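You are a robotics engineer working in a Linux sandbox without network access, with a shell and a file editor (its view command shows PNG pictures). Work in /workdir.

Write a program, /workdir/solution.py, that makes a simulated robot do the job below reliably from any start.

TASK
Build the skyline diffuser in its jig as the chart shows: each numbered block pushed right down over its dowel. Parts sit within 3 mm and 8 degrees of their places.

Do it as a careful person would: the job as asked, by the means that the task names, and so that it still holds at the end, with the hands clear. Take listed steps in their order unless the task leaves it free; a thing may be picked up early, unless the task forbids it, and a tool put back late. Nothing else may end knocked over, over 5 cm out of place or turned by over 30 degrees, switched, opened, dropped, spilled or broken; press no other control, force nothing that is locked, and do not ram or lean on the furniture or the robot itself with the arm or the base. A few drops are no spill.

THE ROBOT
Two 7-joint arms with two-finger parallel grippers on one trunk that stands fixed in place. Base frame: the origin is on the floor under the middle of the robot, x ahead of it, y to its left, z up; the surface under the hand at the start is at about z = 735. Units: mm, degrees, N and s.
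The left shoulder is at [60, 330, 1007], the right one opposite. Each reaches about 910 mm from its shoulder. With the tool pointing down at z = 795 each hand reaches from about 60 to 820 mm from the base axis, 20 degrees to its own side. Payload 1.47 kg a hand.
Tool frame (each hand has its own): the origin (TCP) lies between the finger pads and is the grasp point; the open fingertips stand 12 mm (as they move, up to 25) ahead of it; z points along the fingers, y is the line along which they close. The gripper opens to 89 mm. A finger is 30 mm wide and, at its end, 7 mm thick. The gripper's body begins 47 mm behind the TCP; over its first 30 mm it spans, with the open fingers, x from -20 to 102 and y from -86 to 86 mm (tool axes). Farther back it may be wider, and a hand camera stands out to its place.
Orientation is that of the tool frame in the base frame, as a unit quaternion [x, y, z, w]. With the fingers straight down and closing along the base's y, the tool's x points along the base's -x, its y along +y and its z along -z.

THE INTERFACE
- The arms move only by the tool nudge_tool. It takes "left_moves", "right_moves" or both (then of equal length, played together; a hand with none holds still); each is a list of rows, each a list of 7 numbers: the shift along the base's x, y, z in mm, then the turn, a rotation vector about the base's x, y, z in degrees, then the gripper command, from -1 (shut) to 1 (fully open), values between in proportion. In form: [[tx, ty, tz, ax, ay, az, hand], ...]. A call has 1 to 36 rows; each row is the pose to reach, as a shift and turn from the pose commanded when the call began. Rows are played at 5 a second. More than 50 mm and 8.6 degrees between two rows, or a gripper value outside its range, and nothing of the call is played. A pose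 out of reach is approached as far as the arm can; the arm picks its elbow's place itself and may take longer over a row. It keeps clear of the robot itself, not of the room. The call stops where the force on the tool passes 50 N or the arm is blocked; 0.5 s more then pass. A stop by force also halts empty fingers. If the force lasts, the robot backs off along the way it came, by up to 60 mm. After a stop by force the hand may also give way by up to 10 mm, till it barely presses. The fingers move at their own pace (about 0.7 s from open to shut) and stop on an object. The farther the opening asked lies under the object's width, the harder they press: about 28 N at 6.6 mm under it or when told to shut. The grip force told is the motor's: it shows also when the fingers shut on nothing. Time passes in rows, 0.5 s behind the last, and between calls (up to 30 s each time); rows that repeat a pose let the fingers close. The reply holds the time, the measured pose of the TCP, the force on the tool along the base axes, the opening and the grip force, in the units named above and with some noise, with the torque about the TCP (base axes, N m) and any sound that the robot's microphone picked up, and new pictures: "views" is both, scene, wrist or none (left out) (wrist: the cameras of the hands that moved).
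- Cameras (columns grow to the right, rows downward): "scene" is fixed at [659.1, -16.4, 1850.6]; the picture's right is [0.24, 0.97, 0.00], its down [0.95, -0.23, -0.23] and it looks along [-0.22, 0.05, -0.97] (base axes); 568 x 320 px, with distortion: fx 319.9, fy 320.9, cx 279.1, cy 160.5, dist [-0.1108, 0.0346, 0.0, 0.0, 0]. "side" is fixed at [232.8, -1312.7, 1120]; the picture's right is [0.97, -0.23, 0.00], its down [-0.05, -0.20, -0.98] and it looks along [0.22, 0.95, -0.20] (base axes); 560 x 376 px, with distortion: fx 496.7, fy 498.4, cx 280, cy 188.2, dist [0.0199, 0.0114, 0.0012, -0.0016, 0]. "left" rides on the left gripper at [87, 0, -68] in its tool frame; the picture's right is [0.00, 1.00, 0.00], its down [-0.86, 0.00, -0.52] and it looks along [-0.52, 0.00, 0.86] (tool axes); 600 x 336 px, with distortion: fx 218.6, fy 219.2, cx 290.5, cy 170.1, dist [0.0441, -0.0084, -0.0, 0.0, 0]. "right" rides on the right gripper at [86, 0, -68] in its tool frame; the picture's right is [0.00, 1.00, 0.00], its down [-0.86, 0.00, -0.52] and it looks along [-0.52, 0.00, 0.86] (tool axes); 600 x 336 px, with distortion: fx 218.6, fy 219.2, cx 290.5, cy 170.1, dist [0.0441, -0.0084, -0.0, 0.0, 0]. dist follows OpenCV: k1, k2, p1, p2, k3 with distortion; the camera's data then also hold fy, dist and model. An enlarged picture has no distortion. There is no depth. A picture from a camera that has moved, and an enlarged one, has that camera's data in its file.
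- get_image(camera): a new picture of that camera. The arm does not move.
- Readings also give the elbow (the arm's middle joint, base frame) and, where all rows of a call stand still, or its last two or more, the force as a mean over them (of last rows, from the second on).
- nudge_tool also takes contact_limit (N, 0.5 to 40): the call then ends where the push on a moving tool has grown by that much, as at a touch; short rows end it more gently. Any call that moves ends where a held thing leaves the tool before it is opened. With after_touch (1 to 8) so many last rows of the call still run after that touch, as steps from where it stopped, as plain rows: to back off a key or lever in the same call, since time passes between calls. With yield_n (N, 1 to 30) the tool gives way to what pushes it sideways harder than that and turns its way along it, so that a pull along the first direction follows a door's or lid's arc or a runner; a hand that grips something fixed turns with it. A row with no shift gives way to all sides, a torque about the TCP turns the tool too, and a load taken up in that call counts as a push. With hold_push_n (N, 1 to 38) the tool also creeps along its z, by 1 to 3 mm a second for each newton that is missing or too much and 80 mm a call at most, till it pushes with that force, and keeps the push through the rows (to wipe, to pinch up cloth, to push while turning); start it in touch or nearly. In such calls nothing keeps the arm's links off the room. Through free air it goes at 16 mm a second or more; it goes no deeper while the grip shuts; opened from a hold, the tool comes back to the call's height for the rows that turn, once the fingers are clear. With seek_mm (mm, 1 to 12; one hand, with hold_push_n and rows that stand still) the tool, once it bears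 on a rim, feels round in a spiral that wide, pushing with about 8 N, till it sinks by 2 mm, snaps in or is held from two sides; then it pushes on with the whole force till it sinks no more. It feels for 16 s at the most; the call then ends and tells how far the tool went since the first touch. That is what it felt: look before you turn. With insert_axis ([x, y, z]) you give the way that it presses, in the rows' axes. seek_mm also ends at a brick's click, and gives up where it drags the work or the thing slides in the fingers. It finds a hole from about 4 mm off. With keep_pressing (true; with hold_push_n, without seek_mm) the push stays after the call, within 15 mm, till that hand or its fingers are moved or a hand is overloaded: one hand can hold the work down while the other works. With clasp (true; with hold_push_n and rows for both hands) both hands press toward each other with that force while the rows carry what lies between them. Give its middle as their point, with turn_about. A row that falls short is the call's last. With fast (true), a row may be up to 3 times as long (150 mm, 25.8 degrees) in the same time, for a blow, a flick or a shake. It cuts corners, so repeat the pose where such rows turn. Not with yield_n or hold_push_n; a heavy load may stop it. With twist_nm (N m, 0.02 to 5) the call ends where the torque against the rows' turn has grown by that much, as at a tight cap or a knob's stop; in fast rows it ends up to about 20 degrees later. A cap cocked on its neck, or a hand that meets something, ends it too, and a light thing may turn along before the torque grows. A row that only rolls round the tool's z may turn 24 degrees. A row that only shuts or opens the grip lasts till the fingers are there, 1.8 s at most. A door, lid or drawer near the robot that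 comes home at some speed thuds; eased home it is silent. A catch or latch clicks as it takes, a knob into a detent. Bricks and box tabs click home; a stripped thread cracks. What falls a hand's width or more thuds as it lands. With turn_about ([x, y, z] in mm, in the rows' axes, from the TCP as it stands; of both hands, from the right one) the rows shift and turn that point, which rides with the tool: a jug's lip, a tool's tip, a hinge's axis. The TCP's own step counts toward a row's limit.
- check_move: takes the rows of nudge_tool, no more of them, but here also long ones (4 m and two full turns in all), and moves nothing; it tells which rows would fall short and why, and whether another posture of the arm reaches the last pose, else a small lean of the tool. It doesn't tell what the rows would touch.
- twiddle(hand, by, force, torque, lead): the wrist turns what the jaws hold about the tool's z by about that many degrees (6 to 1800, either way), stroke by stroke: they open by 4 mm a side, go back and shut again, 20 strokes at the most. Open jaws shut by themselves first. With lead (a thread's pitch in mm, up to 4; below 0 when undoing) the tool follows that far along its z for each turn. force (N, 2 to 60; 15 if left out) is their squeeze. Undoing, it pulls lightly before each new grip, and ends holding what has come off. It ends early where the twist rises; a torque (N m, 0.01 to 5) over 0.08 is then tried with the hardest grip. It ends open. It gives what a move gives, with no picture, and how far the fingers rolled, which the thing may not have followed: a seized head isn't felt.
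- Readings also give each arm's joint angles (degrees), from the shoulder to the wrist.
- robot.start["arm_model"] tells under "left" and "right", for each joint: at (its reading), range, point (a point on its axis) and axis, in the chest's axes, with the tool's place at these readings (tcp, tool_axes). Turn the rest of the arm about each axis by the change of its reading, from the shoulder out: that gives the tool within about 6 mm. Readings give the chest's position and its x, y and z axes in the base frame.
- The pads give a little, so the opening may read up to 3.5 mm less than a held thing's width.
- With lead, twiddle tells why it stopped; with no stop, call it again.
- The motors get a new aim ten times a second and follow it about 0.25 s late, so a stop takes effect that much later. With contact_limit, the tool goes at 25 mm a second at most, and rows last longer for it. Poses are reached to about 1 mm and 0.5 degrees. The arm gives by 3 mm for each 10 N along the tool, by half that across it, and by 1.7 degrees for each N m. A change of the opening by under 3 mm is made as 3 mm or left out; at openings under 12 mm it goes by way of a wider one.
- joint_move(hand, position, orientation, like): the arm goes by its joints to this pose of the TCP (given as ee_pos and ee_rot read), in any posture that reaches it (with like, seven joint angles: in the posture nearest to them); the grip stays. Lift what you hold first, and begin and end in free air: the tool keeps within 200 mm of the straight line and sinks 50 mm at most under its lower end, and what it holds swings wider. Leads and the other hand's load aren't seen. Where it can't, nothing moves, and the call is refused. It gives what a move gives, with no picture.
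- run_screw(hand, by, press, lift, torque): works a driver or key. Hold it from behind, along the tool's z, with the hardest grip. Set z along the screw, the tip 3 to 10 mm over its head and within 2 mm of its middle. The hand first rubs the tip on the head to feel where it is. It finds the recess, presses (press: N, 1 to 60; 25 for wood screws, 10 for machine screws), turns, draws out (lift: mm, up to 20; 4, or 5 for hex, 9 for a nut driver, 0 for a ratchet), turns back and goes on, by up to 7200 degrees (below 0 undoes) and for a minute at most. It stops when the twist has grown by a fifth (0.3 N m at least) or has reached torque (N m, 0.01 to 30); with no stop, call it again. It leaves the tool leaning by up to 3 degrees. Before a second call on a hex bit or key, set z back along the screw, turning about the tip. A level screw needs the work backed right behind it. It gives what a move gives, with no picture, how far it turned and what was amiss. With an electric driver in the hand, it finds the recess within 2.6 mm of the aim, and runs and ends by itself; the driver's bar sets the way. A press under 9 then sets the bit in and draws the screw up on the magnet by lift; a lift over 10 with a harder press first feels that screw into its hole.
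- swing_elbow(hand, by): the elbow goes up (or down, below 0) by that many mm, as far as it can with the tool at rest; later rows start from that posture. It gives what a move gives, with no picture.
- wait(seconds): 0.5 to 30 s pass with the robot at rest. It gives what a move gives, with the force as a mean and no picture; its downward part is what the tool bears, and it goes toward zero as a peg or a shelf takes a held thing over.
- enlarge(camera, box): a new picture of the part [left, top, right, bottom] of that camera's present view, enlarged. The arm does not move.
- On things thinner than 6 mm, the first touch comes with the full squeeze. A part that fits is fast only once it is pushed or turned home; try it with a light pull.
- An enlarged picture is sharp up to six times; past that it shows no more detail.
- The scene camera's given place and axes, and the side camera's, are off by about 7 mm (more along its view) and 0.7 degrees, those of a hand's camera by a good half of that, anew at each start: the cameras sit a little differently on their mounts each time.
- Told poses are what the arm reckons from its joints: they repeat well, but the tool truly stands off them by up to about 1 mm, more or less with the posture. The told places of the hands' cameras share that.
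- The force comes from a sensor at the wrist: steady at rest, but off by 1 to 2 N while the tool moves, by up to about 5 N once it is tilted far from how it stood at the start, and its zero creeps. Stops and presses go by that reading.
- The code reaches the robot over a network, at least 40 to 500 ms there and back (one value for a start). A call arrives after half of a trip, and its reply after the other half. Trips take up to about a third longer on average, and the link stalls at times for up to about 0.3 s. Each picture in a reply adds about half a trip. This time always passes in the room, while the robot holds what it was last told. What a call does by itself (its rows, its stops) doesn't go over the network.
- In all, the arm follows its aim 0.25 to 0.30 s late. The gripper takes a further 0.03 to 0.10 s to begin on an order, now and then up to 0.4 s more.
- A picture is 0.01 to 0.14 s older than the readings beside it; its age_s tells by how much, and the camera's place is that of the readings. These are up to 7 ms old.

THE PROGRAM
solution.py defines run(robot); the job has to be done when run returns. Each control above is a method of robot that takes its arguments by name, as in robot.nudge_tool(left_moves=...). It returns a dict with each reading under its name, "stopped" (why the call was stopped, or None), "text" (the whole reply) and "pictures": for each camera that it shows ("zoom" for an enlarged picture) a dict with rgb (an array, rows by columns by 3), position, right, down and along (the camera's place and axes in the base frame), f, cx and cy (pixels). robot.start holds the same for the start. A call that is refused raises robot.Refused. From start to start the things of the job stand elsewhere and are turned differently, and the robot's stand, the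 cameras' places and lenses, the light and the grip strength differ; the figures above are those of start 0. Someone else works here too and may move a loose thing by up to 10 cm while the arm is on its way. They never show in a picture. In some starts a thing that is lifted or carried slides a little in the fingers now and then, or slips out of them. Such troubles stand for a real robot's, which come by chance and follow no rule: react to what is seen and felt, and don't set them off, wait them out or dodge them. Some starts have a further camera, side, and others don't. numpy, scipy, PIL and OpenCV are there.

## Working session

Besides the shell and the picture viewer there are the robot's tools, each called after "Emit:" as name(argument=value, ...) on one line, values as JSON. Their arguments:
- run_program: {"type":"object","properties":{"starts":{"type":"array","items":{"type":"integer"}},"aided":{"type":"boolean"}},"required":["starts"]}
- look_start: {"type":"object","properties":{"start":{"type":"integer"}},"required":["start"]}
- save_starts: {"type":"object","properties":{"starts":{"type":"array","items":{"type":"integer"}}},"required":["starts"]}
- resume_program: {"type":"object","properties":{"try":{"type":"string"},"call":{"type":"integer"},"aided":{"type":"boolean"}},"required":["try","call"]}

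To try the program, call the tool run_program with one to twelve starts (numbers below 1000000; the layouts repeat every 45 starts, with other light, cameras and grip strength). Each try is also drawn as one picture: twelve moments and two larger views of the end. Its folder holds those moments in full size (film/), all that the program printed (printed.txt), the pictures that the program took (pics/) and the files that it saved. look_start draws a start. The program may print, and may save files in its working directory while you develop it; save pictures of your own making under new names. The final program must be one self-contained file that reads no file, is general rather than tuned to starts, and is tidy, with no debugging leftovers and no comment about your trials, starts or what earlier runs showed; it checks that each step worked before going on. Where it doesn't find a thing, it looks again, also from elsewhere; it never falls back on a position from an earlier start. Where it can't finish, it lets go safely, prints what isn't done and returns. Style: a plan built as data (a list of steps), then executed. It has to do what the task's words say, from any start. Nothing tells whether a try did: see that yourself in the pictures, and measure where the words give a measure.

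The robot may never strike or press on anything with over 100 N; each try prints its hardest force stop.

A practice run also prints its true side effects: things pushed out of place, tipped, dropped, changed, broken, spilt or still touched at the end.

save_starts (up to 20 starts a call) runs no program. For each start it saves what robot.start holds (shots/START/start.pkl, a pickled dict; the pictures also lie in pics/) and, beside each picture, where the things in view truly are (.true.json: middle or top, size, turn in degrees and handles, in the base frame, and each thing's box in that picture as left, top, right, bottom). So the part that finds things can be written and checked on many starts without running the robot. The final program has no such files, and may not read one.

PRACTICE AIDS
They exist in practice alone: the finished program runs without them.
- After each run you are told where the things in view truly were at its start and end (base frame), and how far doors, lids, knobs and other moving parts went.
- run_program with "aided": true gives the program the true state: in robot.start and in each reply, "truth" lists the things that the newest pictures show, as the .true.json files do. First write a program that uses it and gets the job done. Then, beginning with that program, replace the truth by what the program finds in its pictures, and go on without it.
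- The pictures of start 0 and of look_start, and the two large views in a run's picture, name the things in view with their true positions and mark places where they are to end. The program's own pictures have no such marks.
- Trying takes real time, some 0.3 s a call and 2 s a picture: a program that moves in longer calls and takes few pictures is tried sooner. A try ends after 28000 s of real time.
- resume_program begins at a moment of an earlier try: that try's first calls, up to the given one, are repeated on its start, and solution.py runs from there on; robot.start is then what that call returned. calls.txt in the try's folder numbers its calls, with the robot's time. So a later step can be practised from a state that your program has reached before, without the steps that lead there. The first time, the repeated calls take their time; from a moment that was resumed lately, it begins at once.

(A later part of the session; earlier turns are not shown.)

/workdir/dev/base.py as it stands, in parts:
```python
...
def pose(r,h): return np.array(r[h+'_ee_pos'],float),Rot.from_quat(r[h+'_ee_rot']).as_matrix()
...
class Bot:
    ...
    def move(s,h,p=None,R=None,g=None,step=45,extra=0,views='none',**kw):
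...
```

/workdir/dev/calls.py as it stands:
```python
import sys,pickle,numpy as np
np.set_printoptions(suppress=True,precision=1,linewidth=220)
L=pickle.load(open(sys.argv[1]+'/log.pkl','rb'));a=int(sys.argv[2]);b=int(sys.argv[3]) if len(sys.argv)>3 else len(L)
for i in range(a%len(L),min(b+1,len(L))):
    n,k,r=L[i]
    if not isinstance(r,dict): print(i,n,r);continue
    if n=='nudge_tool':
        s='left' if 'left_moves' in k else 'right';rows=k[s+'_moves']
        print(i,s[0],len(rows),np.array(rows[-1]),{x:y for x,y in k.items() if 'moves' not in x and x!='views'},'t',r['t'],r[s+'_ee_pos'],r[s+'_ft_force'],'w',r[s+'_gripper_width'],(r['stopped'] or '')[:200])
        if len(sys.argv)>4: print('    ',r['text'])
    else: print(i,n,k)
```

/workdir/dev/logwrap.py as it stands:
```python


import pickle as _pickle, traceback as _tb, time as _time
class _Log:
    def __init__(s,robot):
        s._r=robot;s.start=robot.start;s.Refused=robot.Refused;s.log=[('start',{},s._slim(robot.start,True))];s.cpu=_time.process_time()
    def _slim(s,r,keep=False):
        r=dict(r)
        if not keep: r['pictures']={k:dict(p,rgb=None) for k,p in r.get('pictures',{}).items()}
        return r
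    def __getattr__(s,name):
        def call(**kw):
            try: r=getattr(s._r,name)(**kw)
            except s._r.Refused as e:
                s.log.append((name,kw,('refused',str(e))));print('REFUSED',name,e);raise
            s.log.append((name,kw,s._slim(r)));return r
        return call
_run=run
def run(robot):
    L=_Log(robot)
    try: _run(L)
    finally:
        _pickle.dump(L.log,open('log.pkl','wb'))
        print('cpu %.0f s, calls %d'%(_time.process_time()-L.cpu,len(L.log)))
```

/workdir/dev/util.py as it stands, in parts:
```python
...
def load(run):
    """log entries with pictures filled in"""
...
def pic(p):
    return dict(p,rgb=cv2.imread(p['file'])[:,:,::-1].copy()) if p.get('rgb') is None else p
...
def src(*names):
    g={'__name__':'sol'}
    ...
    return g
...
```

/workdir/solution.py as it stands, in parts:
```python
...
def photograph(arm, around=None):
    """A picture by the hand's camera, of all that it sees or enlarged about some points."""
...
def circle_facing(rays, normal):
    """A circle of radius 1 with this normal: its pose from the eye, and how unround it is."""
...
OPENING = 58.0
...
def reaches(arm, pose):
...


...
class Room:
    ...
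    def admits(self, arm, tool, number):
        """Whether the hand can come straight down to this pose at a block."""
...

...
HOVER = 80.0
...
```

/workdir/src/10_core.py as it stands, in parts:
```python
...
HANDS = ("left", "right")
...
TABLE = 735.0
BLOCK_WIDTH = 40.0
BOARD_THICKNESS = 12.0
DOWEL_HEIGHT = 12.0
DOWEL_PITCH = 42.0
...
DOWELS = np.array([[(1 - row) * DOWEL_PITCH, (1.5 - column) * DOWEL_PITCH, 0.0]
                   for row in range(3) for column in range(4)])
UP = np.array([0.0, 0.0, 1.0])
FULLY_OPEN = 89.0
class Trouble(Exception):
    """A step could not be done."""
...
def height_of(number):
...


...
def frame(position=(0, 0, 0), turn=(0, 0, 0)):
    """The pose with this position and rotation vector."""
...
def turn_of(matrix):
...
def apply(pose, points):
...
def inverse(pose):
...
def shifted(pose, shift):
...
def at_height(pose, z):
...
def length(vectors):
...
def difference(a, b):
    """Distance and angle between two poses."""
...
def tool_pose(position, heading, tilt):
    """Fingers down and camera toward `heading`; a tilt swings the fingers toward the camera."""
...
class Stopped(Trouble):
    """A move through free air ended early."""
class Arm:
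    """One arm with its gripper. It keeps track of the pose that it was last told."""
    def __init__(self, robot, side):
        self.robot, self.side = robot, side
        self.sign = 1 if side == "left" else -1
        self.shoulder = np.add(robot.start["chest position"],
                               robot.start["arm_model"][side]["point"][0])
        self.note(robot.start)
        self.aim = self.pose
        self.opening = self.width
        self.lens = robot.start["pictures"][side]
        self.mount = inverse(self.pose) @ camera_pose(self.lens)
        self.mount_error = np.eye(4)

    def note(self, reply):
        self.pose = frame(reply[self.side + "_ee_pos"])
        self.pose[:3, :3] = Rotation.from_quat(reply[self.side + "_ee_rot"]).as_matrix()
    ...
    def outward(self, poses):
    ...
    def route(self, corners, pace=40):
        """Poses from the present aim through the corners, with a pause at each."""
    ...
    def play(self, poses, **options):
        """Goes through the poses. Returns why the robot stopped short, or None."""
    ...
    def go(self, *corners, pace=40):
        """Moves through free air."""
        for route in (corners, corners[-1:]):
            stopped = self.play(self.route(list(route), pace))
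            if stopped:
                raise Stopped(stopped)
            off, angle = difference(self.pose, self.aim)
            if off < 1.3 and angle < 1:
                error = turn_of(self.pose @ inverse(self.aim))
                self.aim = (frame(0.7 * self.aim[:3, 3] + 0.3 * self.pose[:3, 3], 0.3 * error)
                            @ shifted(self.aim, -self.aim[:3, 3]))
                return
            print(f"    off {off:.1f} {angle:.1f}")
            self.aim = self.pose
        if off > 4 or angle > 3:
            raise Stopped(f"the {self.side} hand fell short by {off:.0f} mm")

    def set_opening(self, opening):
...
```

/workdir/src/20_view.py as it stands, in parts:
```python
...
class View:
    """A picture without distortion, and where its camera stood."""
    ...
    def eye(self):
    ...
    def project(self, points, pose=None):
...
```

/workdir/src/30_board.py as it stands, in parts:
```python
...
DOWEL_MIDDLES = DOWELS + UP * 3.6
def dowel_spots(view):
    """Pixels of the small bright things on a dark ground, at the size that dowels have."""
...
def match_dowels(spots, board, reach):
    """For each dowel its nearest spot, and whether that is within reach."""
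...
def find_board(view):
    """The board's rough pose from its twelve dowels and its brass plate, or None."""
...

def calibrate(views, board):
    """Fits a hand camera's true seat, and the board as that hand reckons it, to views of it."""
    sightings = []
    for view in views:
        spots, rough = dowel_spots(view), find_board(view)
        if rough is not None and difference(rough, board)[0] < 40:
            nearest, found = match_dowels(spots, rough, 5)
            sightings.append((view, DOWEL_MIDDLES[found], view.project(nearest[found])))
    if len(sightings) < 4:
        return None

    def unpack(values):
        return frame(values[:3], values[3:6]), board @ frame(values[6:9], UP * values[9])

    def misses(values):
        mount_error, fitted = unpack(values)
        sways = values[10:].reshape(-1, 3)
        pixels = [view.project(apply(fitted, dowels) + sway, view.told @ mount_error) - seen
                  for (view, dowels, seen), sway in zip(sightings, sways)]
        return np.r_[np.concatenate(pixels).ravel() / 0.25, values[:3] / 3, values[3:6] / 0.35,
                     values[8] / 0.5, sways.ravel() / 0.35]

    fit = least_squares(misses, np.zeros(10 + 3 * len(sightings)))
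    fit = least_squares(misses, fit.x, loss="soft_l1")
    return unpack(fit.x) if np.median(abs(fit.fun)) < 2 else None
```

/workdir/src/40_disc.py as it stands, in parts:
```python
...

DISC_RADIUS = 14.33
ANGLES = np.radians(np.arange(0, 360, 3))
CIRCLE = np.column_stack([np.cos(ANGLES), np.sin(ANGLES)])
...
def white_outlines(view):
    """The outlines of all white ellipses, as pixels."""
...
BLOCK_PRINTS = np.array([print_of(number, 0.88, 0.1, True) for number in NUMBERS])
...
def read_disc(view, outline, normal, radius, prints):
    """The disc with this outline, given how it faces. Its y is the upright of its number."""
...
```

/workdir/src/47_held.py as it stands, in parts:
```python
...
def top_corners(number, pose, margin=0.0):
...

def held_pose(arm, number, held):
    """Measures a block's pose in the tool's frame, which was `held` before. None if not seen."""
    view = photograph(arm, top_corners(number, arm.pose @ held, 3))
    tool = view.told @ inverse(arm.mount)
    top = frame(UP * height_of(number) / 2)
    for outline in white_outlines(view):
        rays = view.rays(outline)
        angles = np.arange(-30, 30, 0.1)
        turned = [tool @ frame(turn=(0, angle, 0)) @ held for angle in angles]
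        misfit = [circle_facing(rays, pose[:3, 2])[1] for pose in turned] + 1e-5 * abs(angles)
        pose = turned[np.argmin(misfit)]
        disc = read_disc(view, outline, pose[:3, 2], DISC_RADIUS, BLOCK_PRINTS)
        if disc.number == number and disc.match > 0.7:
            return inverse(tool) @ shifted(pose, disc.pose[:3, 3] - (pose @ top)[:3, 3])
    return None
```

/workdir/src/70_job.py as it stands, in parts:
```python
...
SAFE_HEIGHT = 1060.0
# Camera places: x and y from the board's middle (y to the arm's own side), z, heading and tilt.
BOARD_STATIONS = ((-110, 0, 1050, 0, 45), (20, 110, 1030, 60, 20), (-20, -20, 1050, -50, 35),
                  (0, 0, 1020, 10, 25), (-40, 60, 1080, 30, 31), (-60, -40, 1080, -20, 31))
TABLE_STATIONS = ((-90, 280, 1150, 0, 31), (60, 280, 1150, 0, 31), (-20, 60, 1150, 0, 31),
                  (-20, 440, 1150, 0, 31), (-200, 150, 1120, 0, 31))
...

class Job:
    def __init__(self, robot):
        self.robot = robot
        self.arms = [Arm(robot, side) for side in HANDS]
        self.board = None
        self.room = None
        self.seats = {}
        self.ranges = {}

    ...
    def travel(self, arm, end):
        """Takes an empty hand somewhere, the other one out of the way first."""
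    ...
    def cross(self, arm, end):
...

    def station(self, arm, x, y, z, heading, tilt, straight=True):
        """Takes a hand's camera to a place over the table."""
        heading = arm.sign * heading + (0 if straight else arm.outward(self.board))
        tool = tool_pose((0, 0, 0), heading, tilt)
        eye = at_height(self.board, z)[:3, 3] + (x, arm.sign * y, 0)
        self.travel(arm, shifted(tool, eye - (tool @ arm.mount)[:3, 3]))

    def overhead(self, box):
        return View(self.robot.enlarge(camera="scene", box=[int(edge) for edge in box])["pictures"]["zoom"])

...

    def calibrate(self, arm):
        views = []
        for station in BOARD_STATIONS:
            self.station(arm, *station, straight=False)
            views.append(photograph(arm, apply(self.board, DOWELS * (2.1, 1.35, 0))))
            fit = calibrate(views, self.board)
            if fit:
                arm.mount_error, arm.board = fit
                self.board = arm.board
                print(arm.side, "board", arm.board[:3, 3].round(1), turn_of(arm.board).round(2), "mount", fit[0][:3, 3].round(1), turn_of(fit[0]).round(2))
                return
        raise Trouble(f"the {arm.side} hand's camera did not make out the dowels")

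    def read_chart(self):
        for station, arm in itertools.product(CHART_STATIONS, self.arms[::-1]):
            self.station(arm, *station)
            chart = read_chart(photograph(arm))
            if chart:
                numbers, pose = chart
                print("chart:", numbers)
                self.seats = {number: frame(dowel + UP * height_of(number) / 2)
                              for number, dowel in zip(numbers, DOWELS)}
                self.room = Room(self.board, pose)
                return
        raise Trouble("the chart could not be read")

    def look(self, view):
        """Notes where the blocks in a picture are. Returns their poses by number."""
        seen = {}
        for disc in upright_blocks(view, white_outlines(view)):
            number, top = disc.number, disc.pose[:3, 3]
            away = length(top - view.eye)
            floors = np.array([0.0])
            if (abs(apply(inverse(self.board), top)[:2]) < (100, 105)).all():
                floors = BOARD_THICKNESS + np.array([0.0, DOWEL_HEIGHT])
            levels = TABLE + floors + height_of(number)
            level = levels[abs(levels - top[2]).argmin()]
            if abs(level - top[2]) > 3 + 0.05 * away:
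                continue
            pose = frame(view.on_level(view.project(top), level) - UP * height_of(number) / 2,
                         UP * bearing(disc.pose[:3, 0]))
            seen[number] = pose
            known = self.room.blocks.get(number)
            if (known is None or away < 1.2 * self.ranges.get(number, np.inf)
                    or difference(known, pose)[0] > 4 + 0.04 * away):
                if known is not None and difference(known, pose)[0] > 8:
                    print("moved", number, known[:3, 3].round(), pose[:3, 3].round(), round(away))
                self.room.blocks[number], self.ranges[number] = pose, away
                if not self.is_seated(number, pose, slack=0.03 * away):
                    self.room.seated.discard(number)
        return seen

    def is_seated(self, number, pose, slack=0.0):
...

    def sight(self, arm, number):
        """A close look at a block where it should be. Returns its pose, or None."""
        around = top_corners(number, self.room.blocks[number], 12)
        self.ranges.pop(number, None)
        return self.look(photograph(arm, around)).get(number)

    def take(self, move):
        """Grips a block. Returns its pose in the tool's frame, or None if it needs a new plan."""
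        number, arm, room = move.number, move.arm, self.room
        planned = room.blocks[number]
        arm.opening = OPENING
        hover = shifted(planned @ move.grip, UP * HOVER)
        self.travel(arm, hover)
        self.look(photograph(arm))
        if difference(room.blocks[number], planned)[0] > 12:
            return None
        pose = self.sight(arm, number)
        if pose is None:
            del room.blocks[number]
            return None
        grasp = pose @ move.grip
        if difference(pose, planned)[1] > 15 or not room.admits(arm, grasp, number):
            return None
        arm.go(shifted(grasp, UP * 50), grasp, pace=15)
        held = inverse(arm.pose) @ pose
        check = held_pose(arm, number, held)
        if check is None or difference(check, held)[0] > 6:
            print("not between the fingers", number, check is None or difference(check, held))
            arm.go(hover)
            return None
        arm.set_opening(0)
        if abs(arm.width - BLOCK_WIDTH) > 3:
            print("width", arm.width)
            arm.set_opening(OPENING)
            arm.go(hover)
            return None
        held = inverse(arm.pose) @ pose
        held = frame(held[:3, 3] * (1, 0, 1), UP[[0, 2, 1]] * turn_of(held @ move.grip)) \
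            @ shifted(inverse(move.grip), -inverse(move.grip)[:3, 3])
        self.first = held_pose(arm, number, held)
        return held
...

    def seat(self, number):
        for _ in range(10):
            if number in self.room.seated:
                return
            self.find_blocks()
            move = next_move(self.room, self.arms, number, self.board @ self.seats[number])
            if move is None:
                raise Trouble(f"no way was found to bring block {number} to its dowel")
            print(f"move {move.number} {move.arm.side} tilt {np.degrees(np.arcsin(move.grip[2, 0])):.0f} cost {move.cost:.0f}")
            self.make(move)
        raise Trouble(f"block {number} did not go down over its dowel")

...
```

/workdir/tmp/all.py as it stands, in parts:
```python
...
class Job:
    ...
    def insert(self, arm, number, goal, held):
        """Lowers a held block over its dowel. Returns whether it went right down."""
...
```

View /workdir/tmp/a.png

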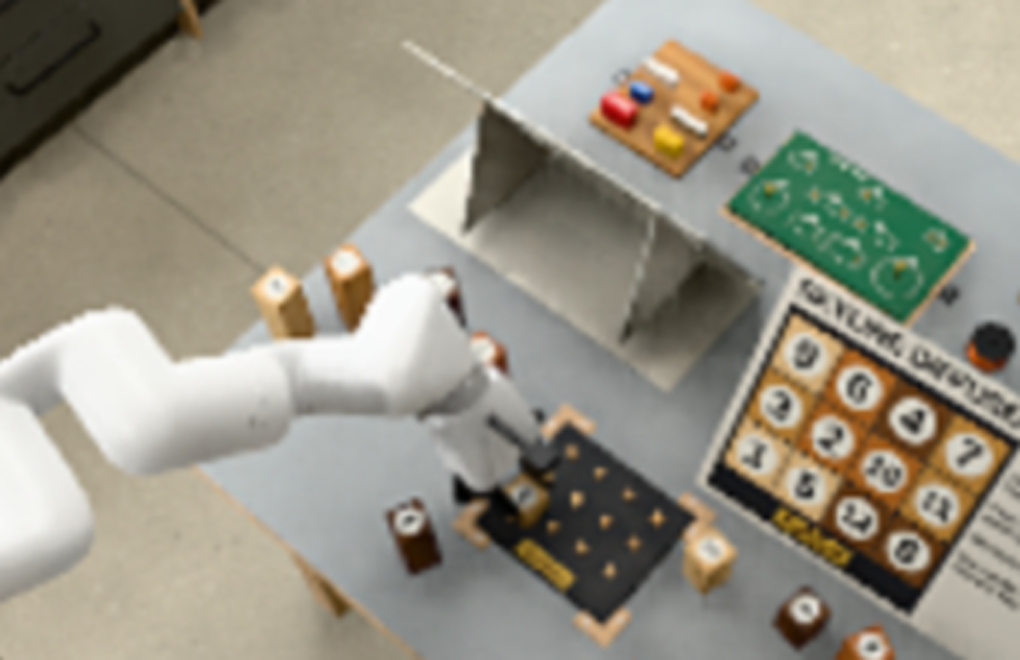

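```bash
cd /workdir; python3 - <<'E'
s=open('src/30_board.py').read()
a=s.index('def calibrate')
s=s[:a]+'''# Points that a hand's camera saw, in one picture or more. They are given in the frame `origin`,
# which lies in the board's frame or the base's, and which may be off by about `doubt`.
Sighting = namedtuple("Sighting", "on_board origin doubt points views pixels")


def dowel_sighting(view, board):
    spots, rough = dowel_spots(view), find_board(view)
    if rough is None or difference(rough, board)[0] > 40:
        return None
    nearest, found = match_dowels(spots, rough, 5)
    return Sighting(True, np.eye(4), 0.5, DOWEL_MIDDLES[found], [view], [view.project(nearest[found])])


def calibrate(arm, board):
    """Fits a hand camera's true seat, and the board as that hand reckons it, to its sightings."""
    def unpack(values):
        return frame(values[:3], values[3:6]), board @ frame(values[6:9], UP * values[9])

    def misses(values):
        mount_error, fitted = unpack(values)
        parts = [values[:3] / 3, values[3:6] / 0.35, [fitted[2, 3] - TABLE - BOARD_THICKNESS]]
        for sighting, sway in zip(arm.sightings, values[10:].reshape(-1, 3)):
            origin = fitted @ sighting.origin if sighting.on_board else sighting.origin
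            points = apply(origin, sighting.points + sway)
            parts += [sway / sighting.doubt] + [
                (view.project(points, view.told @ mount_error) - pixels).ravel() * 2000 / view.f
                for view, pixels in zip(sighting.views, sighting.pixels)]
        return np.concatenate(parts)

    fit = least_squares(misses, np.zeros(10 + 3 * len(arm.sightings)))
    fit = least_squares(misses, fit.x, loss="soft_l1", ftol=1e-4)
    arm.mount_error, arm.board = unpack(fit.x)
'''
open('src/30_board.py','w').write(s)
s=open('src/10_core.py').read()
s=s.replace('''        self.mount_error = np.eye(4)
''','''        self.mount_error = np.eye(4)
        self.board = None
        self.sightings = []
''')
open('src/10_core.py','w').write(s)
s=open('src/40_disc.py').read()
s=s.replace('DISC_RADIUS = 14.33','DISC_RADIUS = 14.17')
open('src/40_disc.py','w').write(s)
E
cat > tmp/t12.py <<'E'
import sys;sys.path.insert(0,'dev')
from util import *
globals().update(src())
import time
np.set_printoptions(suppress=True,precision=2,linewidth=200)
RIM=DISC_RADIUS*CIRCLE[::30]@np.eye(2,3)
def rim(v,o):
    d=read_disc(v,o,UP,DISC_RADIUS,BLOCK_PRINTS);return v.project(d.pose[:3,3]+RIM)
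for run in sys.argv[1:]:
  L=load(run);B=None
  class R: start=L[0][2]
  A={s:Arm(R,s) for s in HANDS};prev={};
  for i,(n,k,r) in enumerate(L):
    if n=='nudge_tool':
        for a in A.values(): a.note(r)
    if n!='enlarge':continue
    a=A[k['camera']];v=View(pic(r['pictures']['zoom']),a.mount_error)
    for t in r['truth']:
        if t['name']=='diffuser board' and B is None: B=frame(np.add(t['centre'],(10,0,0)))
    if k['box'][2]-k['box'][0]>590: continue
    if i<26:
        sg=dowel_sighting(v,B)
        if sg: a.sightings.append(sg)
        if len(a.sightings)==4: calibrate(a,B);print(run,a.side,'dowels',a.mount_error[:3,3],turn_of(a.mount_error),(a.board-B)[:3,3])
        continue
    D=[(read_disc(v,o,UP,DISC_RADIUS,BLOCK_PRINTS),o) for o in white_outlines(v)];D=[x for x in D if x[0].match>.85]
    if not D: continue
    d,o=max(D,key=lambda x:np.ptp(x[1][:,0]));px=v.project(d.pose[:3,3]+RIM);prev[i]=(v,px,d)
    if abs(a.width-40)<1 and i-2 in prev and L[i-1][1].get(a.side+'_moves',[[1]])[0][:3]==[0,0,0] and i-4 in prev:
        (v0,p0,d0),(v1,p1,d1)=prev[i-4],prev[i-2]
        a.sightings.append(Sighting(False,at_height(frame(d1.pose[:3,3]),TABLE+height_of(d.number)),np.array([5,5,.5]),RIM,[v0,v1],[p0,p1]))
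        tool=v.told@inverse(a.mount);c=apply(inverse(tool),d.pose[:3,3])*[1,0,1]
        a.sightings.append(Sighting(False,tool@frame(c),np.array([5,.25,5]),RIM@tool[:3,:3],[v],[px]))
        t0=time.time();calibrate(a,a.board);print('    ',a.side,d.number,a.mount_error[:3,3],turn_of(a.mount_error),(a.board-B)[:3,3],round(time.time()-t0,1))
E
python3 tmp/t12.py runs/012_start1 runs/012_start2
```

```text
runs/012_start1 left dowels [ 0.45 -0.87  0.4 ] [ 0.67 -0.03  0.08] [0.73 0.24 0.46]
runs/012_start1 right dowels [-1.7  -3.1  -1.58] [-0.21  0.67  0.12] [0.94 1.28 0.53]
     right 1 [-0.43 -1.95 -2.5 ] [-0.01  0.64  0.14] [1.37 0.44 1.4 ] 0.1
     left 2 [ 1.33 -2.49  0.18] [ 0.36 -0.23  0.16] [0.79 0.25 0.65] 0.1
     right 3 [-0.14 -1.74 -2.47] [0.   0.54 0.06] [1.17 0.58 1.35] 0.1
     right 4 [-0.03 -1.7  -2.31] [0.   0.51 0.06] [1.13 0.62 1.19] 0.1
     right 5 [-0.   -1.95 -2.3 ] [-0.03  0.5   0.06] [1.15 0.64 1.17] 0.2
     right 6 [-0.06 -1.96 -2.33] [-0.05  0.53  0.07] [1.17 0.54 1.21] 0.3
     right 7 [-0.07 -2.05 -2.32] [-0.07  0.54  0.08] [1.2 0.5 1.2] 0.4
     right 8 [-0.06 -2.09 -2.32] [-0.07  0.53  0.07] [1.17 0.57 1.19] 0.5
     right 9 [-0.06 -2.22 -2.35] [-0.09  0.53  0.07] [1.21 0.56 1.22] 0.5
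     right 10 [-0.02 -2.21 -2.4 ] [-0.08  0.52  0.07] [1.2  0.57 1.26] 0.6
     right 11 [-0.04 -2.17 -2.35] [-0.08  0.53  0.07] [1.2  0.54 1.22] 0.7
runs/012_start2 left dowels [-2.7  -1.11  1.74] [-0.1   0.65 -0.08] [ 0.18 -1.63  1.27]
runs/012_start2 right dowels [-1.53 -7.88 -0.14] [-0.12  0.32  0.04] [0.2  1.08 0.61]
     left 1 [-0.92 -2.06  1.99] [-0.27  0.26 -0.03] [ 0.23 -1.56  1.1 ] 0.1
     left 2 [-1.08 -2.39  2.28] [-0.34  0.32 -0.03] [ 0.18 -1.63  0.78] 0.1
     right 3 [ 0.06 -7.68 -0.1 ] [-0.11  0.04  0.14] [0.18 0.88 0.44] 0.1
     right 4 [ 0.31 -7.36 -0.18] [-0.04 -0.04  0.13] [0.2  1.01 0.51] 0.1
     right 5 [ 0.3  -7.26 -0.28] [-0.02 -0.01  0.12] [0.21 0.93 0.61] 0.1
     right 6 [ 0.24 -7.31 -0.24] [-0.03 -0.    0.11] [0.2  0.92 0.57] 0.2
```

```bash
cd /workdir; python3 - <<'E'
s=open('src/30_board.py').read()
a=s.index('def dowel_sighting');b=s.index('def calibrate')
s=s[:a]+'''def dowel_pixels(view, board):
    """The pixel of each dowel of a roughly known board (NaN where hidden), or None."""
    spots = dowel_spots(view)
    shifts = (spots[:, None] - apply(board, DOWEL_MIDDLES)).reshape(-1, 3)
    matches = [match_dowels(spots, shifted(board, shift), 5) for shift in shifts if length(shift) < 30]
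    nearest, found = max(matches, key=lambda match: match[1].sum(), default=(None, []))
    return np.where(found[:, None], view.project(nearest), np.nan) if sum(found) >= 10 else None


'''+s[b:]
s=s.replace("return np.concatenate(parts)","return np.nan_to_num(np.concatenate(parts))")
open('src/30_board.py','w').write(s)

s=open('src/47_held.py').read()
a=s.index('def held_pose')
s=s[:a]+'''def held_disc(view, number, tool, held):
    """The disc of a block between the fingers, where it can only have turned about the tool's y."""
    angles = np.arange(-30, 30, 0.1)
    normals = [(tool @ frame(turn=(0, angle, 0)) @ held)[:3, 2] for angle in angles]
    for outline in white_outlines(view):
        rays = view.rays(outline)
        misfits = [circle_facing(rays, normal)[1] for normal in normals] + 1e-5 * abs(angles)
        disc = read_disc(view, outline, normals[misfits.argmin()], DISC_RADIUS, BLOCK_PRINTS)
        if disc.number == number and disc.match > 0.7:
            return disc
    return None
'''
open('src/47_held.py','w').write(s)

s=open('src/70_job.py').read()
a=s.index('BOARD_STATIONS');b=s.index('TABLE_STATIONS')
s=s[:a]+s[b:]
s=s.replace('''# Camera places: x and y from the board's middle (y to the arm's own side), z, heading and tilt.
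''','''# Camera places: x and y from the board's middle (y to the arm's own side), z and the tilt.
''')
a=s.index('TABLE_STATIONS');b=s.index('class Job')
s=s[:a]+'''TABLE_STATIONS = ((-90, 280, 1150, 31), (60, 280, 1150, 31), (-20, 60, 1150, 31),
                  (-20, 440, 1150, 31), (-200, 150, 1120, 31))
CHART_STATIONS = ((-40, 190, 1150, 60), (-90, 120, 1130, 66), (-40, 330, 1150, 60))
RIM = DISC_RADIUS * CIRCLE[::30] @ np.eye(2, 3)


'''+s[b:]
a=s.index('    def station');b=s.index('    def overhead')
s=s[:a]+'''    def station(self, arm, x, y, z, tilt):
        """Takes a hand's camera to a place over the table."""
        tool = tool_pose((0, 0, 0), 0, tilt)
        eye = at_height(self.board, z)[:3, 3] + (x, arm.sign * y, 0)
        self.travel(arm, shifted(tool, eye - (tool @ arm.mount)[:3, 3]))

'''+s[b:]
a=s.index('    def calibrate');b=s.index('    def read_chart')
s=s[:a]+'''    def calibrate(self, arm):
        """Looks at the dowels from afar, and from nearer while the hand rolls about its axis."""
        for tilt, distance in ((24, 205), (16, 230), (30, 240)):
            aimed = tool_pose(self.board[:3, 3], arm.outward(self.board), tilt)
            for back, rolls in ((90, [0]), (0, [-100, 0, 100])):
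                views, pixels = [], []
                for roll in rolls:
                    self.travel(arm, aimed @ frame((0, 0, -distance - back), UP * roll * arm.sign))
                    view = photograph(arm, apply(self.board, DOWELS * (1.7, 1.4, 0)))
                    seen = dowel_pixels(view, self.board)
                    if seen is not None:
                        views.append(view)
                        pixels.append(seen)
                arm.sightings.append(Sighting(True, np.eye(4), 0.4, DOWEL_MIDDLES, views, pixels))
            if sum(len(sighting.views) for sighting in arm.sightings) >= 4:
                calibrate(arm, self.board)
                self.board = arm.board
                print(arm.side, "board", arm.board[:3, 3].round(1), turn_of(arm.board).round(2), "mount", arm.mount_error[:3, 3].round(1), turn_of(arm.mount_error).round(2))
                return
        raise Trouble(f"the {arm.side} hand's camera did not make out the dowels")

'''+s[b:]
a=s.index('    def sight');b=s.index('    def seat(')
s=s[:a]+'''    def sight(self, arm, number):
        """A close look at a block where it should be: the picture, and its disc or None."""
        view = photograph(arm, top_corners(number, self.room.blocks[number], 12))
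        self.ranges.pop(number, None)
        return view, self.look(view).get(number)

    def sight_held(self, arm, number, held):
        view = photograph(arm, top_corners(number, arm.pose @ held, 8))
        return view, held_disc(view, number, view.told @ inverse(arm.mount), held)

    def take(self, move):
        """Grips a block. Returns its pose in the tool's frame, or None if it needs a new plan."""
        number, arm, room = move.number, move.arm, self.room
        planned = room.blocks[number]
        arm.opening = OPENING
        hover = shifted(planned @ move.grip, UP * HOVER)
        self.travel(arm, hover)
        self.look(photograph(arm))
        if difference(room.blocks[number], planned)[0] > 12:
            return None
        above, disc_above = self.sight(arm, number)
        if disc_above is None:
            del room.blocks[number]
            return None
        pose = room.blocks[number]
        grasp = pose @ move.grip
        if difference(pose, planned)[1] > 15 or not room.admits(arm, grasp, number):
            return None
        arm.go(shifted(grasp, UP * 50), grasp, pace=15)
        before, disc_before = self.sight_held(arm, number, inverse(move.grip))
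        if disc_before is None or length((disc_before.pose - disc_above.pose)[:3, 3]) > 6:
            print("not between the fingers", number)
            arm.go(hover)
            return None
        arm.set_opening(0)
        after, disc_after = self.sight_held(arm, number, inverse(move.grip))
        if abs(arm.width - BLOCK_WIDTH) > 3 or disc_after is None:
            print("width", arm.width)
            arm.set_opening(OPENING)
            arm.go(hover)
            return None

        rims = [view.project(disc.pose[:3, 3] + RIM) for view, disc in
                ((above, disc_above), (before, disc_before), (after, disc_after))]
        tool = after.told @ inverse(arm.mount)
        centred = tool @ frame(apply(inverse(tool), disc_after.pose[:3, 3]) * (1, 0, 1))
        arm.sightings += [
            Sighting(False, frame(apply(pose, UP * height_of(number) / 2)), (5, 5, 0.5), RIM, [above, before], rims[:2]),
            Sighting(False, centred, (5, 0.25, 5), RIM @ tool[:3, :3], [after], rims[2:])]
        in_camera = inverse(after.pose) @ disc_after.pose
        calibrate(arm, arm.board)
        self.first = arm.mount @ arm.mount_error @ in_camera
        held = frame(turn=UP[[0, 2, 1]] * turn_of(inverse(tool) @ pose @ move.grip)) @ inverse(move.grip)
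        top = apply(held, UP * height_of(number) / 2)
        rise = apply(pose, UP * height_of(number) / 2)[2] - apply(tool, self.first[:3, 3])[2]
        held = shifted(held, (self.first[:3, 3] + rise * tool[2, :3] - top) * (1, 0, 1))
        print(f"  held {(held - inverse(move.grip))[:3, 3].round(1)} rise {rise:.1f} y {self.first[1, 3]:.1f} board {arm.board[:3, 3].round(1)}")
        return held

    def recheck(self, arm, number, held):
        """The pose of the held block in the tool's frame, after any slide."""
        if abs(arm.width - BLOCK_WIDTH) > 3:
            raise Stopped(f"block {number} left the fingers")
        view, disc = self.sight_held(arm, number, held)
        if disc is None:
            print("  disc not seen")
            return held
        now = arm.mount @ inverse(view.told) @ disc.pose
        angle = np.degrees(np.cross(self.first[:3, 2], now[:3, 2])[1])
        if length((now - self.first)[:3, 3]) < 0.8 and abs(angle) < 1:
            return held
        print(f"  slid {(now - self.first)[:3, 3].round(1)} {angle:.1f} width {arm.width}")
        change = frame(now[:3, 3] * (1, 0, 1), (0, angle, 0)) @ frame(self.first[:3, 3] * (-1, 0, -1))
        self.first = now
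        return change @ held

    def insert(self, arm, number, goal, held):
        """Lowers a held block over its dowel. Returns whether it went right down."""
        tops, aways = [], []
        for other in self.room.seated:
            apart = (self.seats[number] - self.seats[other])[:3, 3] * (1, 1, 0)
            if length(apart) < 1.5 * DOWEL_PITCH:
                tops.append(height_of(other))
                aways.append(self.board[:3, :3] @ apart / DOWEL_PITCH / (1 if length(apart) < 50 else 3))
        tops, aways = np.array(tops), np.reshape(aways, (-1, 3))
        bias = 1.5 * np.clip(aways.sum(0), -1, 1)

        def rise():
            return (arm.pose @ held)[2, 3] - goal[2, 3]

        def report(what):
            print(f"  {what}: rise {rise():.1f} off {((arm.pose @ held)[:2, 3] - goal[:2, 3]).round(1)}")

        arm.go(shifted(goal @ inverse(held), bias + UP * min(rise(), max([*tops, 14]) + 12)), pace=20)
        for attempt in range(6):
            held = self.recheck(arm, number, held)
            seat = goal @ inverse(held)
            corners = [shifted(seat, UP * z + (bias if z > 20 else 0))
                       for z in (rise(), 22, 16, -8) if z <= rise()]
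            arm.play(arm.route(corners, pace=5), contact_limit=12)
            report("insert")
            if 1.5 < rise() < DOWEL_HEIGHT + 4:
                arm.play(arm.route([shifted(seat, -UP * 8)], pace=3), contact_limit=15)
                report("again")
            if rise() > 1.5:
                held = self.recheck(arm, number, held)
            if 2.5 < rise() < DOWEL_HEIGHT + 4:
                arm.play([arm.aim] * 3, hold_push_n=15, seek_mm=5, insert_axis=[0, 0, -1])
                arm.aim = arm.pose
                held = self.recheck(arm, number, held)
                report("seek")
            if rise() < 2.5:
                return True
            bias = bias + 1.2 * aways[abs(tops - rise()) < 4].sum(0)
            arm.go(shifted(arm.aim, UP * 12))
        return False

    def make(self, move):
        """Carries a move out, as far as things are as they were when it was chosen."""
        number, arm, room = move.number, move.arm, self.room
        held = self.take(move)
        if held is None:
            return
        seating = self.is_seated(number, move.goal)
        goal = arm.board @ inverse(self.board) @ move.goal if seating else move.goal
        way = room.way(arm, arm.aim, goal @ inverse(held), number, held)
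        if way is None:
            raise Trouble("no way")
        try:
            arm.go(*way[:2], pace=30)
            if seating:
                if not self.insert(arm, number, goal, held):
                    raise Trouble("not inserted")
            else:
                tool = goal @ inverse(self.recheck(arm, number, held))
                arm.go(shifted(tool, UP * 10), pace=20)
                arm.play(arm.route([shifted(tool, -UP * 6)], pace=4), contact_limit=5)
        except Stopped as e:
            print("DROP", number, e, arm.pose[:3, 3].round(), "from", room.blocks[number][:3, 3].round(), "to", goal[:3, 3].round())
            here = arm.pose[:3, 3].copy()
            arm.opening = FULLY_OPEN
            for x, y in ((0, 0), (-130, -130), (-130, 130), (110, 130), (110, -130)):
                tool = tool_pose((0, 0, 0), 0, 31 - x / 6)
                eye = here * (1, 1, 0) + (x, y, 1060)
                tool = shifted(tool, eye - (tool @ arm.mount)[:3, 3])
                if reaches(arm, tool):
                    self.cross(arm, tool)
                    photograph(arm, here * (1, 1, 0) + [(-120, -120, TABLE), (120, 120, TABLE)])
            raise
        arm.set_opening(OPENING)
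        room.blocks[number] = goal
        arm.go(shifted(arm.aim, UP * HOVER), pace=20)
        view, disc = self.sight(arm, number)
        if disc is None:
            del room.blocks[number]
        else:
            pose = room.blocks[number]
            print(f"  {number} is off by {(pose - goal)[:2, 3].round(1)} {apply(inverse(goal), disc.pose[:3, 3])[2] - height_of(number) / 2:.1f} {turn_of(pose @ inverse(goal))[2]:.1f}")
            if seating and self.is_seated(number, pose, slack=2):
                room.seated.add(number)
                arm.sightings.append(Sighting(True, self.seats[number] @ frame(UP * height_of(number) / 2), 0.6,
                                              RIM, [view], [view.project(disc.pose[:3, 3] + RIM)]))

'''+s[b:]
s=s.replace("            seen[number] = pose\n","            seen[number] = disc\n").replace("Returns their poses by number","Returns their discs by number")
open('src/70_job.py','w').write(s)
s=open('src/10_core.py').read()
s=s.replace('''            print(f"    off {off:.1f} {angle:.1f}")
''','')
open('src/10_core.py','w').write(s)
E
cat >> dev/logwrap.py <<'E'
import builtins as _b
_out=[]
def print(*a,**k): _out.append(' '.join(map(str,a)))
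_run2=run
def run(robot):
    try: _run2(robot)
    finally:
        open('out.txt','w').write('\n'.join(_out)+'\n');_b.print('\n'.join(l[:160] for l in _out[-2:]))
E
cat src/*.py dev/logwrap.py > solution.py; python3 -c "import solution"
```

```text
(no output)
```

Emit:
run_program(starts=[2,3,4,5], aided=true)

```text
start 2: the program ran to its end; ended at 109 s after 52 calls; force stops 0; side effects: none; picture: runs/013_start2/film.png
truly, at the start (base frame, mm): birch diffuser block middle [670.0, 458.0, 790.0], turned 3.0 degrees; birch diffuser block middle [676.0, 258.0, 750.0], turned 130.0 degrees; walnut diffuser block middle [557.0, 147.0, 785.0], turned -113.0 degrees; cherry diffuser block middle [592.0, -147.0, 755.0], turned 23.0 degrees; oak diffuser block middle [613.0, -238.0, 780.0], turned -30.0 degrees; oak diffuser block middle [614.0, -327.0, 760.0], turned 20.0 degrees; oak diffuser block middle [737.0, 406.0, 800.0], turned 168.0 degrees; walnut diffuser block middle [778.0, 300.0, 805.0], turned -32.0 degrees; cherry diffuser block middle [751.0, 215.0, 795.0], turned -178.0 degrees; birch diffuser block middle [744.0, -112.0, 770.0], turned 166.0 degrees; walnut diffuser block middle [758.0, -229.0, 765.0], turned 168.0 degrees; cherry diffuser block middle [759.0, -307.0, 775.0], turned -120.0 degrees; diffuser board middle [705.0, 30.0, 747.0], turned -90.0 degrees
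truly, at the end (base frame, mm): birch diffuser block middle [670.0, 458.0, 790.0], turned 3.0 degrees; birch diffuser block middle [751.0, 362.0, 750.0], turned 172.0 degrees; walnut diffuser block middle [557.0, 147.0, 785.0], turned -113.0 degrees; cherry diffuser block middle [592.0, -147.0, 755.0], turned 23.0 degrees; oak diffuser block middle [613.0, -238.0, 780.0], turned -30.0 degrees; oak diffuser block middle [614.0, -327.0, 760.0], turned 20.0 degrees; oak diffuser block middle [737.0, 407.0, 800.0], turned 167.0 degrees; walnut diffuser block middle [778.0, 300.0, 805.0], turned -32.0 degrees; cherry diffuser block middle [751.0, 215.0, 795.0], turned -178.0 degrees; birch diffuser block middle [744.0, -112.0, 770.0], turned 166.0 degrees; walnut diffuser block middle [758.0, -229.0, 765.0], turned 168.0 degrees; cherry diffuser block middle [759.0, -307.0, 775.0], turned -120.0 degrees; diffuser board middle [705.0, 30.0, 747.0], turned -90.0 degrees; leaflet middle [991.0, 270.0, 868.0], turned 90.0 degrees; diffuser chart middle [929.0, -240.0, 868.0], turned -87.0 degrees
Stopped: stopped in row 6 (left hand): the held thing left the tool; the commanded pose is now the measured one. Not done: seat block 1, seat block 2, seat bloc
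cpu 3 s, calls 53

start 3: the program ran to its end; ended at 377 s after 187 calls; force stops 0; side effects: df block11 is still touched; picture: runs/013_start3/film.png
truly, at the start (base frame, mm): birch diffuser block middle [676.0, 357.0, 790.0], turned -89.0 degrees; birch diffuser block middle [523.0, 220.0, 750.0], turned -122.0 degrees; walnut diffuser block middle [560.0, 121.0, 785.0], turned -73.0 degrees; cherry diffuser block middle [612.0, -167.0, 755.0], turned 25.0 degrees; oak diffuser block middle [653.0, -285.0, 780.0], turned -107.0 degrees; oak diffuser block middle [599.0, -372.0, 760.0], turned 3.0 degrees; oak diffuser block middle [774.0, 279.0, 800.0], turned -37.0 degrees; walnut diffuser block middle [717.0, 194.0, 805.0], turned -79.0 degrees; cherry diffuser block middle [795.0, 99.0, 795.0], turned 11.0 degrees; birch diffuser block middle [697.0, -160.0, 770.0], turned -153.0 degrees; walnut diffuser block middle [720.0, -241.0, 765.0], turned 6.0 degrees; cherry diffuser block middle [699.0, -356.0, 775.0], turned 53.0 degrees; diffuser board middle [655.0, -20.0, 747.0], turned -90.0 degrees
truly, at the end (base frame, mm): birch diffuser block middle [708.0, 43.0, 802.0], turned -89.0 degrees; birch diffuser block middle [625.0, 43.0, 762.0], turned -89.0 degrees; walnut diffuser block middle [625.0, -82.0, 797.0], turned -90.0 degrees; cherry diffuser block middle [666.0, 2.0, 767.0], turned 0.0 degrees; oak diffuser block middle [708.0, -81.0, 792.0], turned -90.0 degrees; oak diffuser block middle [666.0, 43.0, 772.0], turned 0.0 degrees; oak diffuser block middle [774.0, 279.0, 800.0], turned -37.0 degrees; walnut diffuser block middle [717.0, 194.0, 805.0], turned -79.0 degrees; cherry diffuser block middle [666.0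, -40.0, 807.0], turned -89.0 degrees; birch diffuser block middle [624.0, 2.0, 782.0], turned 180.0 degrees; walnut diffuser block middle [708.0, -40.0, 777.0], turned 0.0 degrees; cherry diffuser block middle [708.0, 2.0, 787.0], turned 90.0 degrees; leaflet middle [941.0, 220.0, 868.0], turned 90.0 degrees; diffuser board middle [656.0, -19.0, 747.0], turned -90.0 degrees; large capacitor middle [1119.0, 305.0, 760.0], turned 90.0 degrees; medium capacitor middle [1119.0, 225.0, 757.0], turned 90.0 degrees
Stopped: no way. Not done: seat block 11, seat block 12, take the hands away
cpu 13 s, calls 188

start 4: the program ran to its end; ended at 291 s after 193 calls; force stops 0; side effects: none; picture: runs/013_start4/film.png
truly, at the start (base frame, mm): birch diffuser block middle [390.0, 123.0, 790.0], turned -60.0 degrees; birch diffuser block middle [476.0, 125.0, 750.0], turned -91.0 degrees; walnut diffuser block middle [392.0, 37.0, 785.0], turned 38.0 degrees; cherry diffuser block middle [460.0, -328.0, 755.0], turned -57.0 degrees; oak diffuser block middle [563.0, -284.0, 780.0], turned -160.0 degrees; oak diffuser block middle [532.0, -495.0, 760.0], turned 18.0 degrees; oak diffuser block middle [619.0, 263.0, 800.0], turned -136.0 degrees; walnut diffuser block middle [566.0, 153.0, 805.0], turned -91.0 degrees; cherry diffuser block middle [548.0, 85.0, 795.0], turned 58.0 degrees; birch diffuser block middle [655.0, -291.0, 770.0], turned -12.0 degrees; walnut diffuser block middle [640.0, -363.0, 765.0], turned 118.0 degrees; cherry diffuser block middle [571.0, -415.0, 775.0], turned -104.0 degrees; diffuser board middle [555.0, -120.0, 747.0], turned -90.0 degrees
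truly, at the end (base frame, mm): birch diffuser block middle [388.0, 261.0, 790.0], turned -89.0 degrees; birch diffuser block middle [524.0, -57.0, 762.0], turned -90.0 degrees; walnut diffuser block middle [392.0, 37.0, 785.0], turned 38.0 degrees; cherry diffuser block middle [566.0, -98.0, 767.0], turned -89.0 degrees; oak diffuser block middle [563.0, -284.0, 780.0], turned -160.0 degrees; oak diffuser block middle [532.0, -497.0, 760.0], turned 22.0 degrees; oak diffuser block middle [619.0, 263.0, 800.0], turned -136.0 degrees; walnut diffuser block middle [566.0, 153.0, 805.0], turned -91.0 degrees; cherry diffuser block middle [548.0, 85.0, 795.0], turned 58.0 degrees; birch diffuser block middle [655.0, -291.0, 770.0], turned -12.0 degrees; walnut diffuser block middle [640.0, -363.0, 765.0], turned 118.0 degrees; cherry diffuser block middle [571.0, -415.0, 775.0], turned -104.0 degrees; binding post pack middle [490.0, -755.0, 746.0], turned -86.0 degrees; spike pack middle [590.0, -755.0, 746.0], turned -86.0 degrees; diffuser chart middle [812.0, -329.0, 868.0], turned -85.0 degrees; brown spares box inner wall middle [535.0, -869.0, 736.0], turned to -0.0 degrees (shut 90.0, open 0.0)
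truly, parts that move: brown spares box inner wall turns from 90 (shut) to 0 (open) degrees: -0 at the start, -0 to -0 on the way, -0 at the end
Stopped: block 3 did not go down over its dowel. Not done: seat block 3, seat block 4, seat block 5, seat block 6, seat block 7, seat block 8, seat block 9, sea
cpu 12 s, calls 194

start 5: the program ran to its end; ended at 396 s after 221 calls; force stops 0; side effects: none; picture: runs/013_start5/film.png
truly, at the start (base frame, mm): birch diffuser block middle [439.0, 153.0, 790.0], turned 1.0 degrees; birch diffuser block middle [538.0, 106.0, 750.0], turned 22.0 degrees; walnut diffuser block middle [481.0, 24.0, 785.0], turned -77.0 degrees; cherry diffuser block middle [457.0, -222.0, 755.0], turned -82.0 degrees; oak diffuser block middle [530.0, -370.0, 780.0], turned -89.0 degrees; oak diffuser block middle [457.0, -469.0, 760.0], turned -90.0 degrees; oak diffuser block middle [711.0, 191.0, 800.0], turned 17.0 degrees; walnut diffuser block middle [746.0, 118.0, 805.0], turned -106.0 degrees; cherry diffuser block middle [665.0, 51.0, 795.0], turned 89.0 degrees; birch diffuser block middle [598.0, -258.0, 770.0], turned 156.0 degrees; walnut diffuser block middle [710.0, -320.0, 765.0], turned -70.0 degrees; cherry diffuser block middle [696.0, -439.0, 775.0], turned -34.0 degrees; diffuser board middle [605.0, -120.0, 747.0], turned -90.0 degrees
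truly, at the end (base frame, mm): birch diffuser block middle [657.0, -57.0, 802.0], turned 1.0 degrees; birch diffuser block middle [574.0, -58.0, 762.0], turned 0.0 degrees; walnut diffuser block middle [574.0, -182.0, 797.0], turned -89.0 degrees; cherry diffuser block middle [616.0, -99.0, 767.0], turned -89.0 degrees; oak diffuser block middle [657.0, -182.0, 792.0], turned -88.0 degrees; oak diffuser block middle [615.0, -57.0, 772.0], turned 1.0 degrees; oak diffuser block middle [616.0, -182.0, 812.0], turned 91.0 degrees; walnut diffuser block middle [574.0, -140.0, 817.0], turned -89.0 degrees; cherry diffuser block middle [615.0, -140.0, 807.0], turned 91.0 degrees; birch diffuser block middle [574.0, -99.0, 782.0], turned -179.0 degrees; walnut diffuser block middle [657.0, -140.0, 777.0], turned 1.0 degrees; cherry diffuser block middle [657.0, -99.0, 787.0], turned 1.0 degrees
  12 is off by [0.5 1.2] 1.2 0.4
cpu 19 s, calls 222
```

```bash
cd /workdir; cat runs/013_start2/out.txt | cut -c1-220; echo; cat runs/013_start3/out.txt| cut -c1-150; echo;  cat runs/013_start4/out.txt | tail -25| cut -c1-150; python3 dev/calls.py runs/013_start2 38 42 | cut -c1-200;python3 dev/util.py runs/013_start2 36 99
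```

```text
left board [716.2  28.4 748.3] [0.   0.   0.46] mount [-1.  -2.   0.8] [-0.21  0.39 -0.64]
right board [716.1  31.  747.4] [0.   0.   1.31] mount [-2.  -5.7 -0. ] [ 0.34  0.81 -1.09]
chart: [9, 6, 4, 7, 3, 2, 10, 11, 1, 5, 12, 8]
move 1 left tilt 30 cost 32
  held [1.  0.  0.6] rise -0.1 y 0.8 board [716.7  28.3 747.2]
DROP 1 stopped in row 6 (left hand): the held thing left the tool; the commanded pose is now the measured one [671. 253. 892.] from [676. 257. 750.] to [674.  91. 762.]
Stopped: stopped in row 6 (left hand): the held thing left the tool; the commanded pose is now the measured one. Not done: seat block 1, seat block 2, seat block 3, seat block 4, seat block 5, seat block 6, seat block 7,
cpu 3 s, calls 53

left board [666.2 -20.6 747. ] [0.   0.   0.66] mount [ 1.5  2.4 -0.9] [-0.15  0.01 -0.69]
right board [666.7 -18.9 747.5] [0.   0.   0.38] mount [-0.3 -3.6  1.4] [-0.05  0.49 -0.53]
chart: [9, 6, 4, 7, 3, 2, 10, 11, 1, 5, 12, 8]
move 1 left tilt 0 cost 27
  held [-0.9 -0.  -0. ] rise 0.4 y 0.6 board [666.1 -20.6 747. ]
  disc not seen
  insert: rise -0.3 off [0.1 0.1]
  1 is off by [1.5 0.1] -0.5 0.5
move 2 right tilt 15 cost 10
  held [0.2 0.  0. ] rise 0.2 y 0.4 board [666.8 -18.8 747. ]
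  insert: rise 9.1 off [ 0.7 -0.9]
  again: rise -0.3 off [-0.  -0.3]
  2 is off by [ 0.3 -0.6] -0.2 -0.0
move 3 right tilt 30 cost 37
  held [-0.5  0.  -0. ] rise 0.2 y 0.4 board [666.8 -18.9 746.9]
  insert: rise 0.2 off [-0.1 -0.3]
  3 is off by [0.7 0.4] 0.1 -0.1
move 4 right tilt 15 cost 6
  held [-1.2  0.  -0.8] rise 0.2 y 0.1 board [666.9 -18.8 746.9]
  insert: rise 0.3 off [-0.2 -0. ]
  4 is off by [ 0.4 -0. ] 0.4 -0.2
move 5 right tilt 15 cost 3
  held [-0.9  0.  -0.5] rise 0.3 y 0.1 board [667.  -18.8 747. ]
  insert: rise 0.3 off [ 0.5 -0.1]
  5 is off by [ 1.1 -0.2] 0.1 0.1
move 6 right tilt 30 cost 16
  held [-0.7  0.  -0.1] rise -0.4 y 0.3 board [667.1 -18.9 746.9]
  insert: rise -0.3 off [-0.7  0.4]
  6 is off by [-0.3  0.9] 0.4 0.1
move 7 right tilt 15 cost 10
  held [-0.6  0.   0.2] rise 0.3 y 0.2 board [667.1 -18.8 747. ]
  insert: rise 0.1 off [-0.2  0.5]
  7 is off by [0.4 0.3] -0.4 0.6
move 8 right tilt 15 cost 3
  held [-0.5  0.   0. ] rise 0.2 y 0.2 board [667.1 -18.8 746.9]
  insert: rise 0.3 off [0.6 0.3]
  8 is off by [ 1.2 -0. ] 0.1 0.4
move 9 left tilt 30 cost 13
  held [-0.8  0.  -0.2] rise -0.0 y 1.0 board [666.3 -20.6 746.6]
  insert: rise 0.3 off [ 0.6 -0.5]
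  9 is off by [ 0.9 -0.4] 0.1 -0.3
move 10 left tilt 45 cost 13
  held [-1.3  0.  -0.4] rise -0.7 y 1.0 board [666.5 -20.7 746.5]
  insert: rise 0.1 off [-0.2 -0.9]
  10 is off by [-1.2  0.3] 0.9 0.6
move 11 left tilt 30 cost 22
  held [-0.9  0.  -0.3] rise -0.4 y 1.1 board [666.4 -20.7 746.6]
Stopped: no way. Not done: seat block 11, seat block 12, take the hands away
cpu 13 s, calls 188

  disc not seen
  insert: rise 0.0 off [ 0.6 -0.2]
  2 is off by [ 0.8 -0.3] -0.7 0.8
move 3 right tilt 0 cost 28
width 40.0
move 3 right tilt 0 cost 28
width 40.0
move 3 right tilt 0 cost 28
width 40.0
move 3 right tilt 0 cost 28
width 40.0
move 3 right tilt 0 cost 28
width 40.0
move 3 right tilt 0 cost 28
width 40.0
move 3 right tilt 0 cost 28
width 40.0
move 3 right tilt 0 cost 28
width 40.0
move 3 right tilt 0 cost 28
width 40.0
move 3 right tilt 0 cost 28
width 40.0
Stopped: block 3 did not go down over its dowel. Not done: seat block 3, seat block 4, seat block 5, seat block 6, seat block 7, seat block 8, seat bl
cpu 12 s, calls 194
38 l 9 [ -1.8  -0.6 -80.    0.1   0.1  -0.9   0.3] {} t 91.3 [671.1, 261.3, 778.4] [-1.4, 0.7, 0.3] w 58.0 
39 enlarge {'camera': 'left', 'box': [231, 172, 349, 288]}
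40 l 2 [ 0.  0.  0.  0. -0. -0. -1.] {} t 93.5 [671.2, 260.8, 778.8] [-1.7, 1.2, 0.3] w 40.0 
41 enlarge {'camera': 'left', 'box': [231, 172, 349, 288]}
42 l 12 [   2.7 -163.2  112.3    0.4    0.1  -39.7   -1. ] {} t 95.6 [671.4, 253.3, 892.0] [-1.5, 1.2, 0.5] w 0.0 stopped in row 6 (left hand): the held thing left the tool; the commanded pose is now 
```

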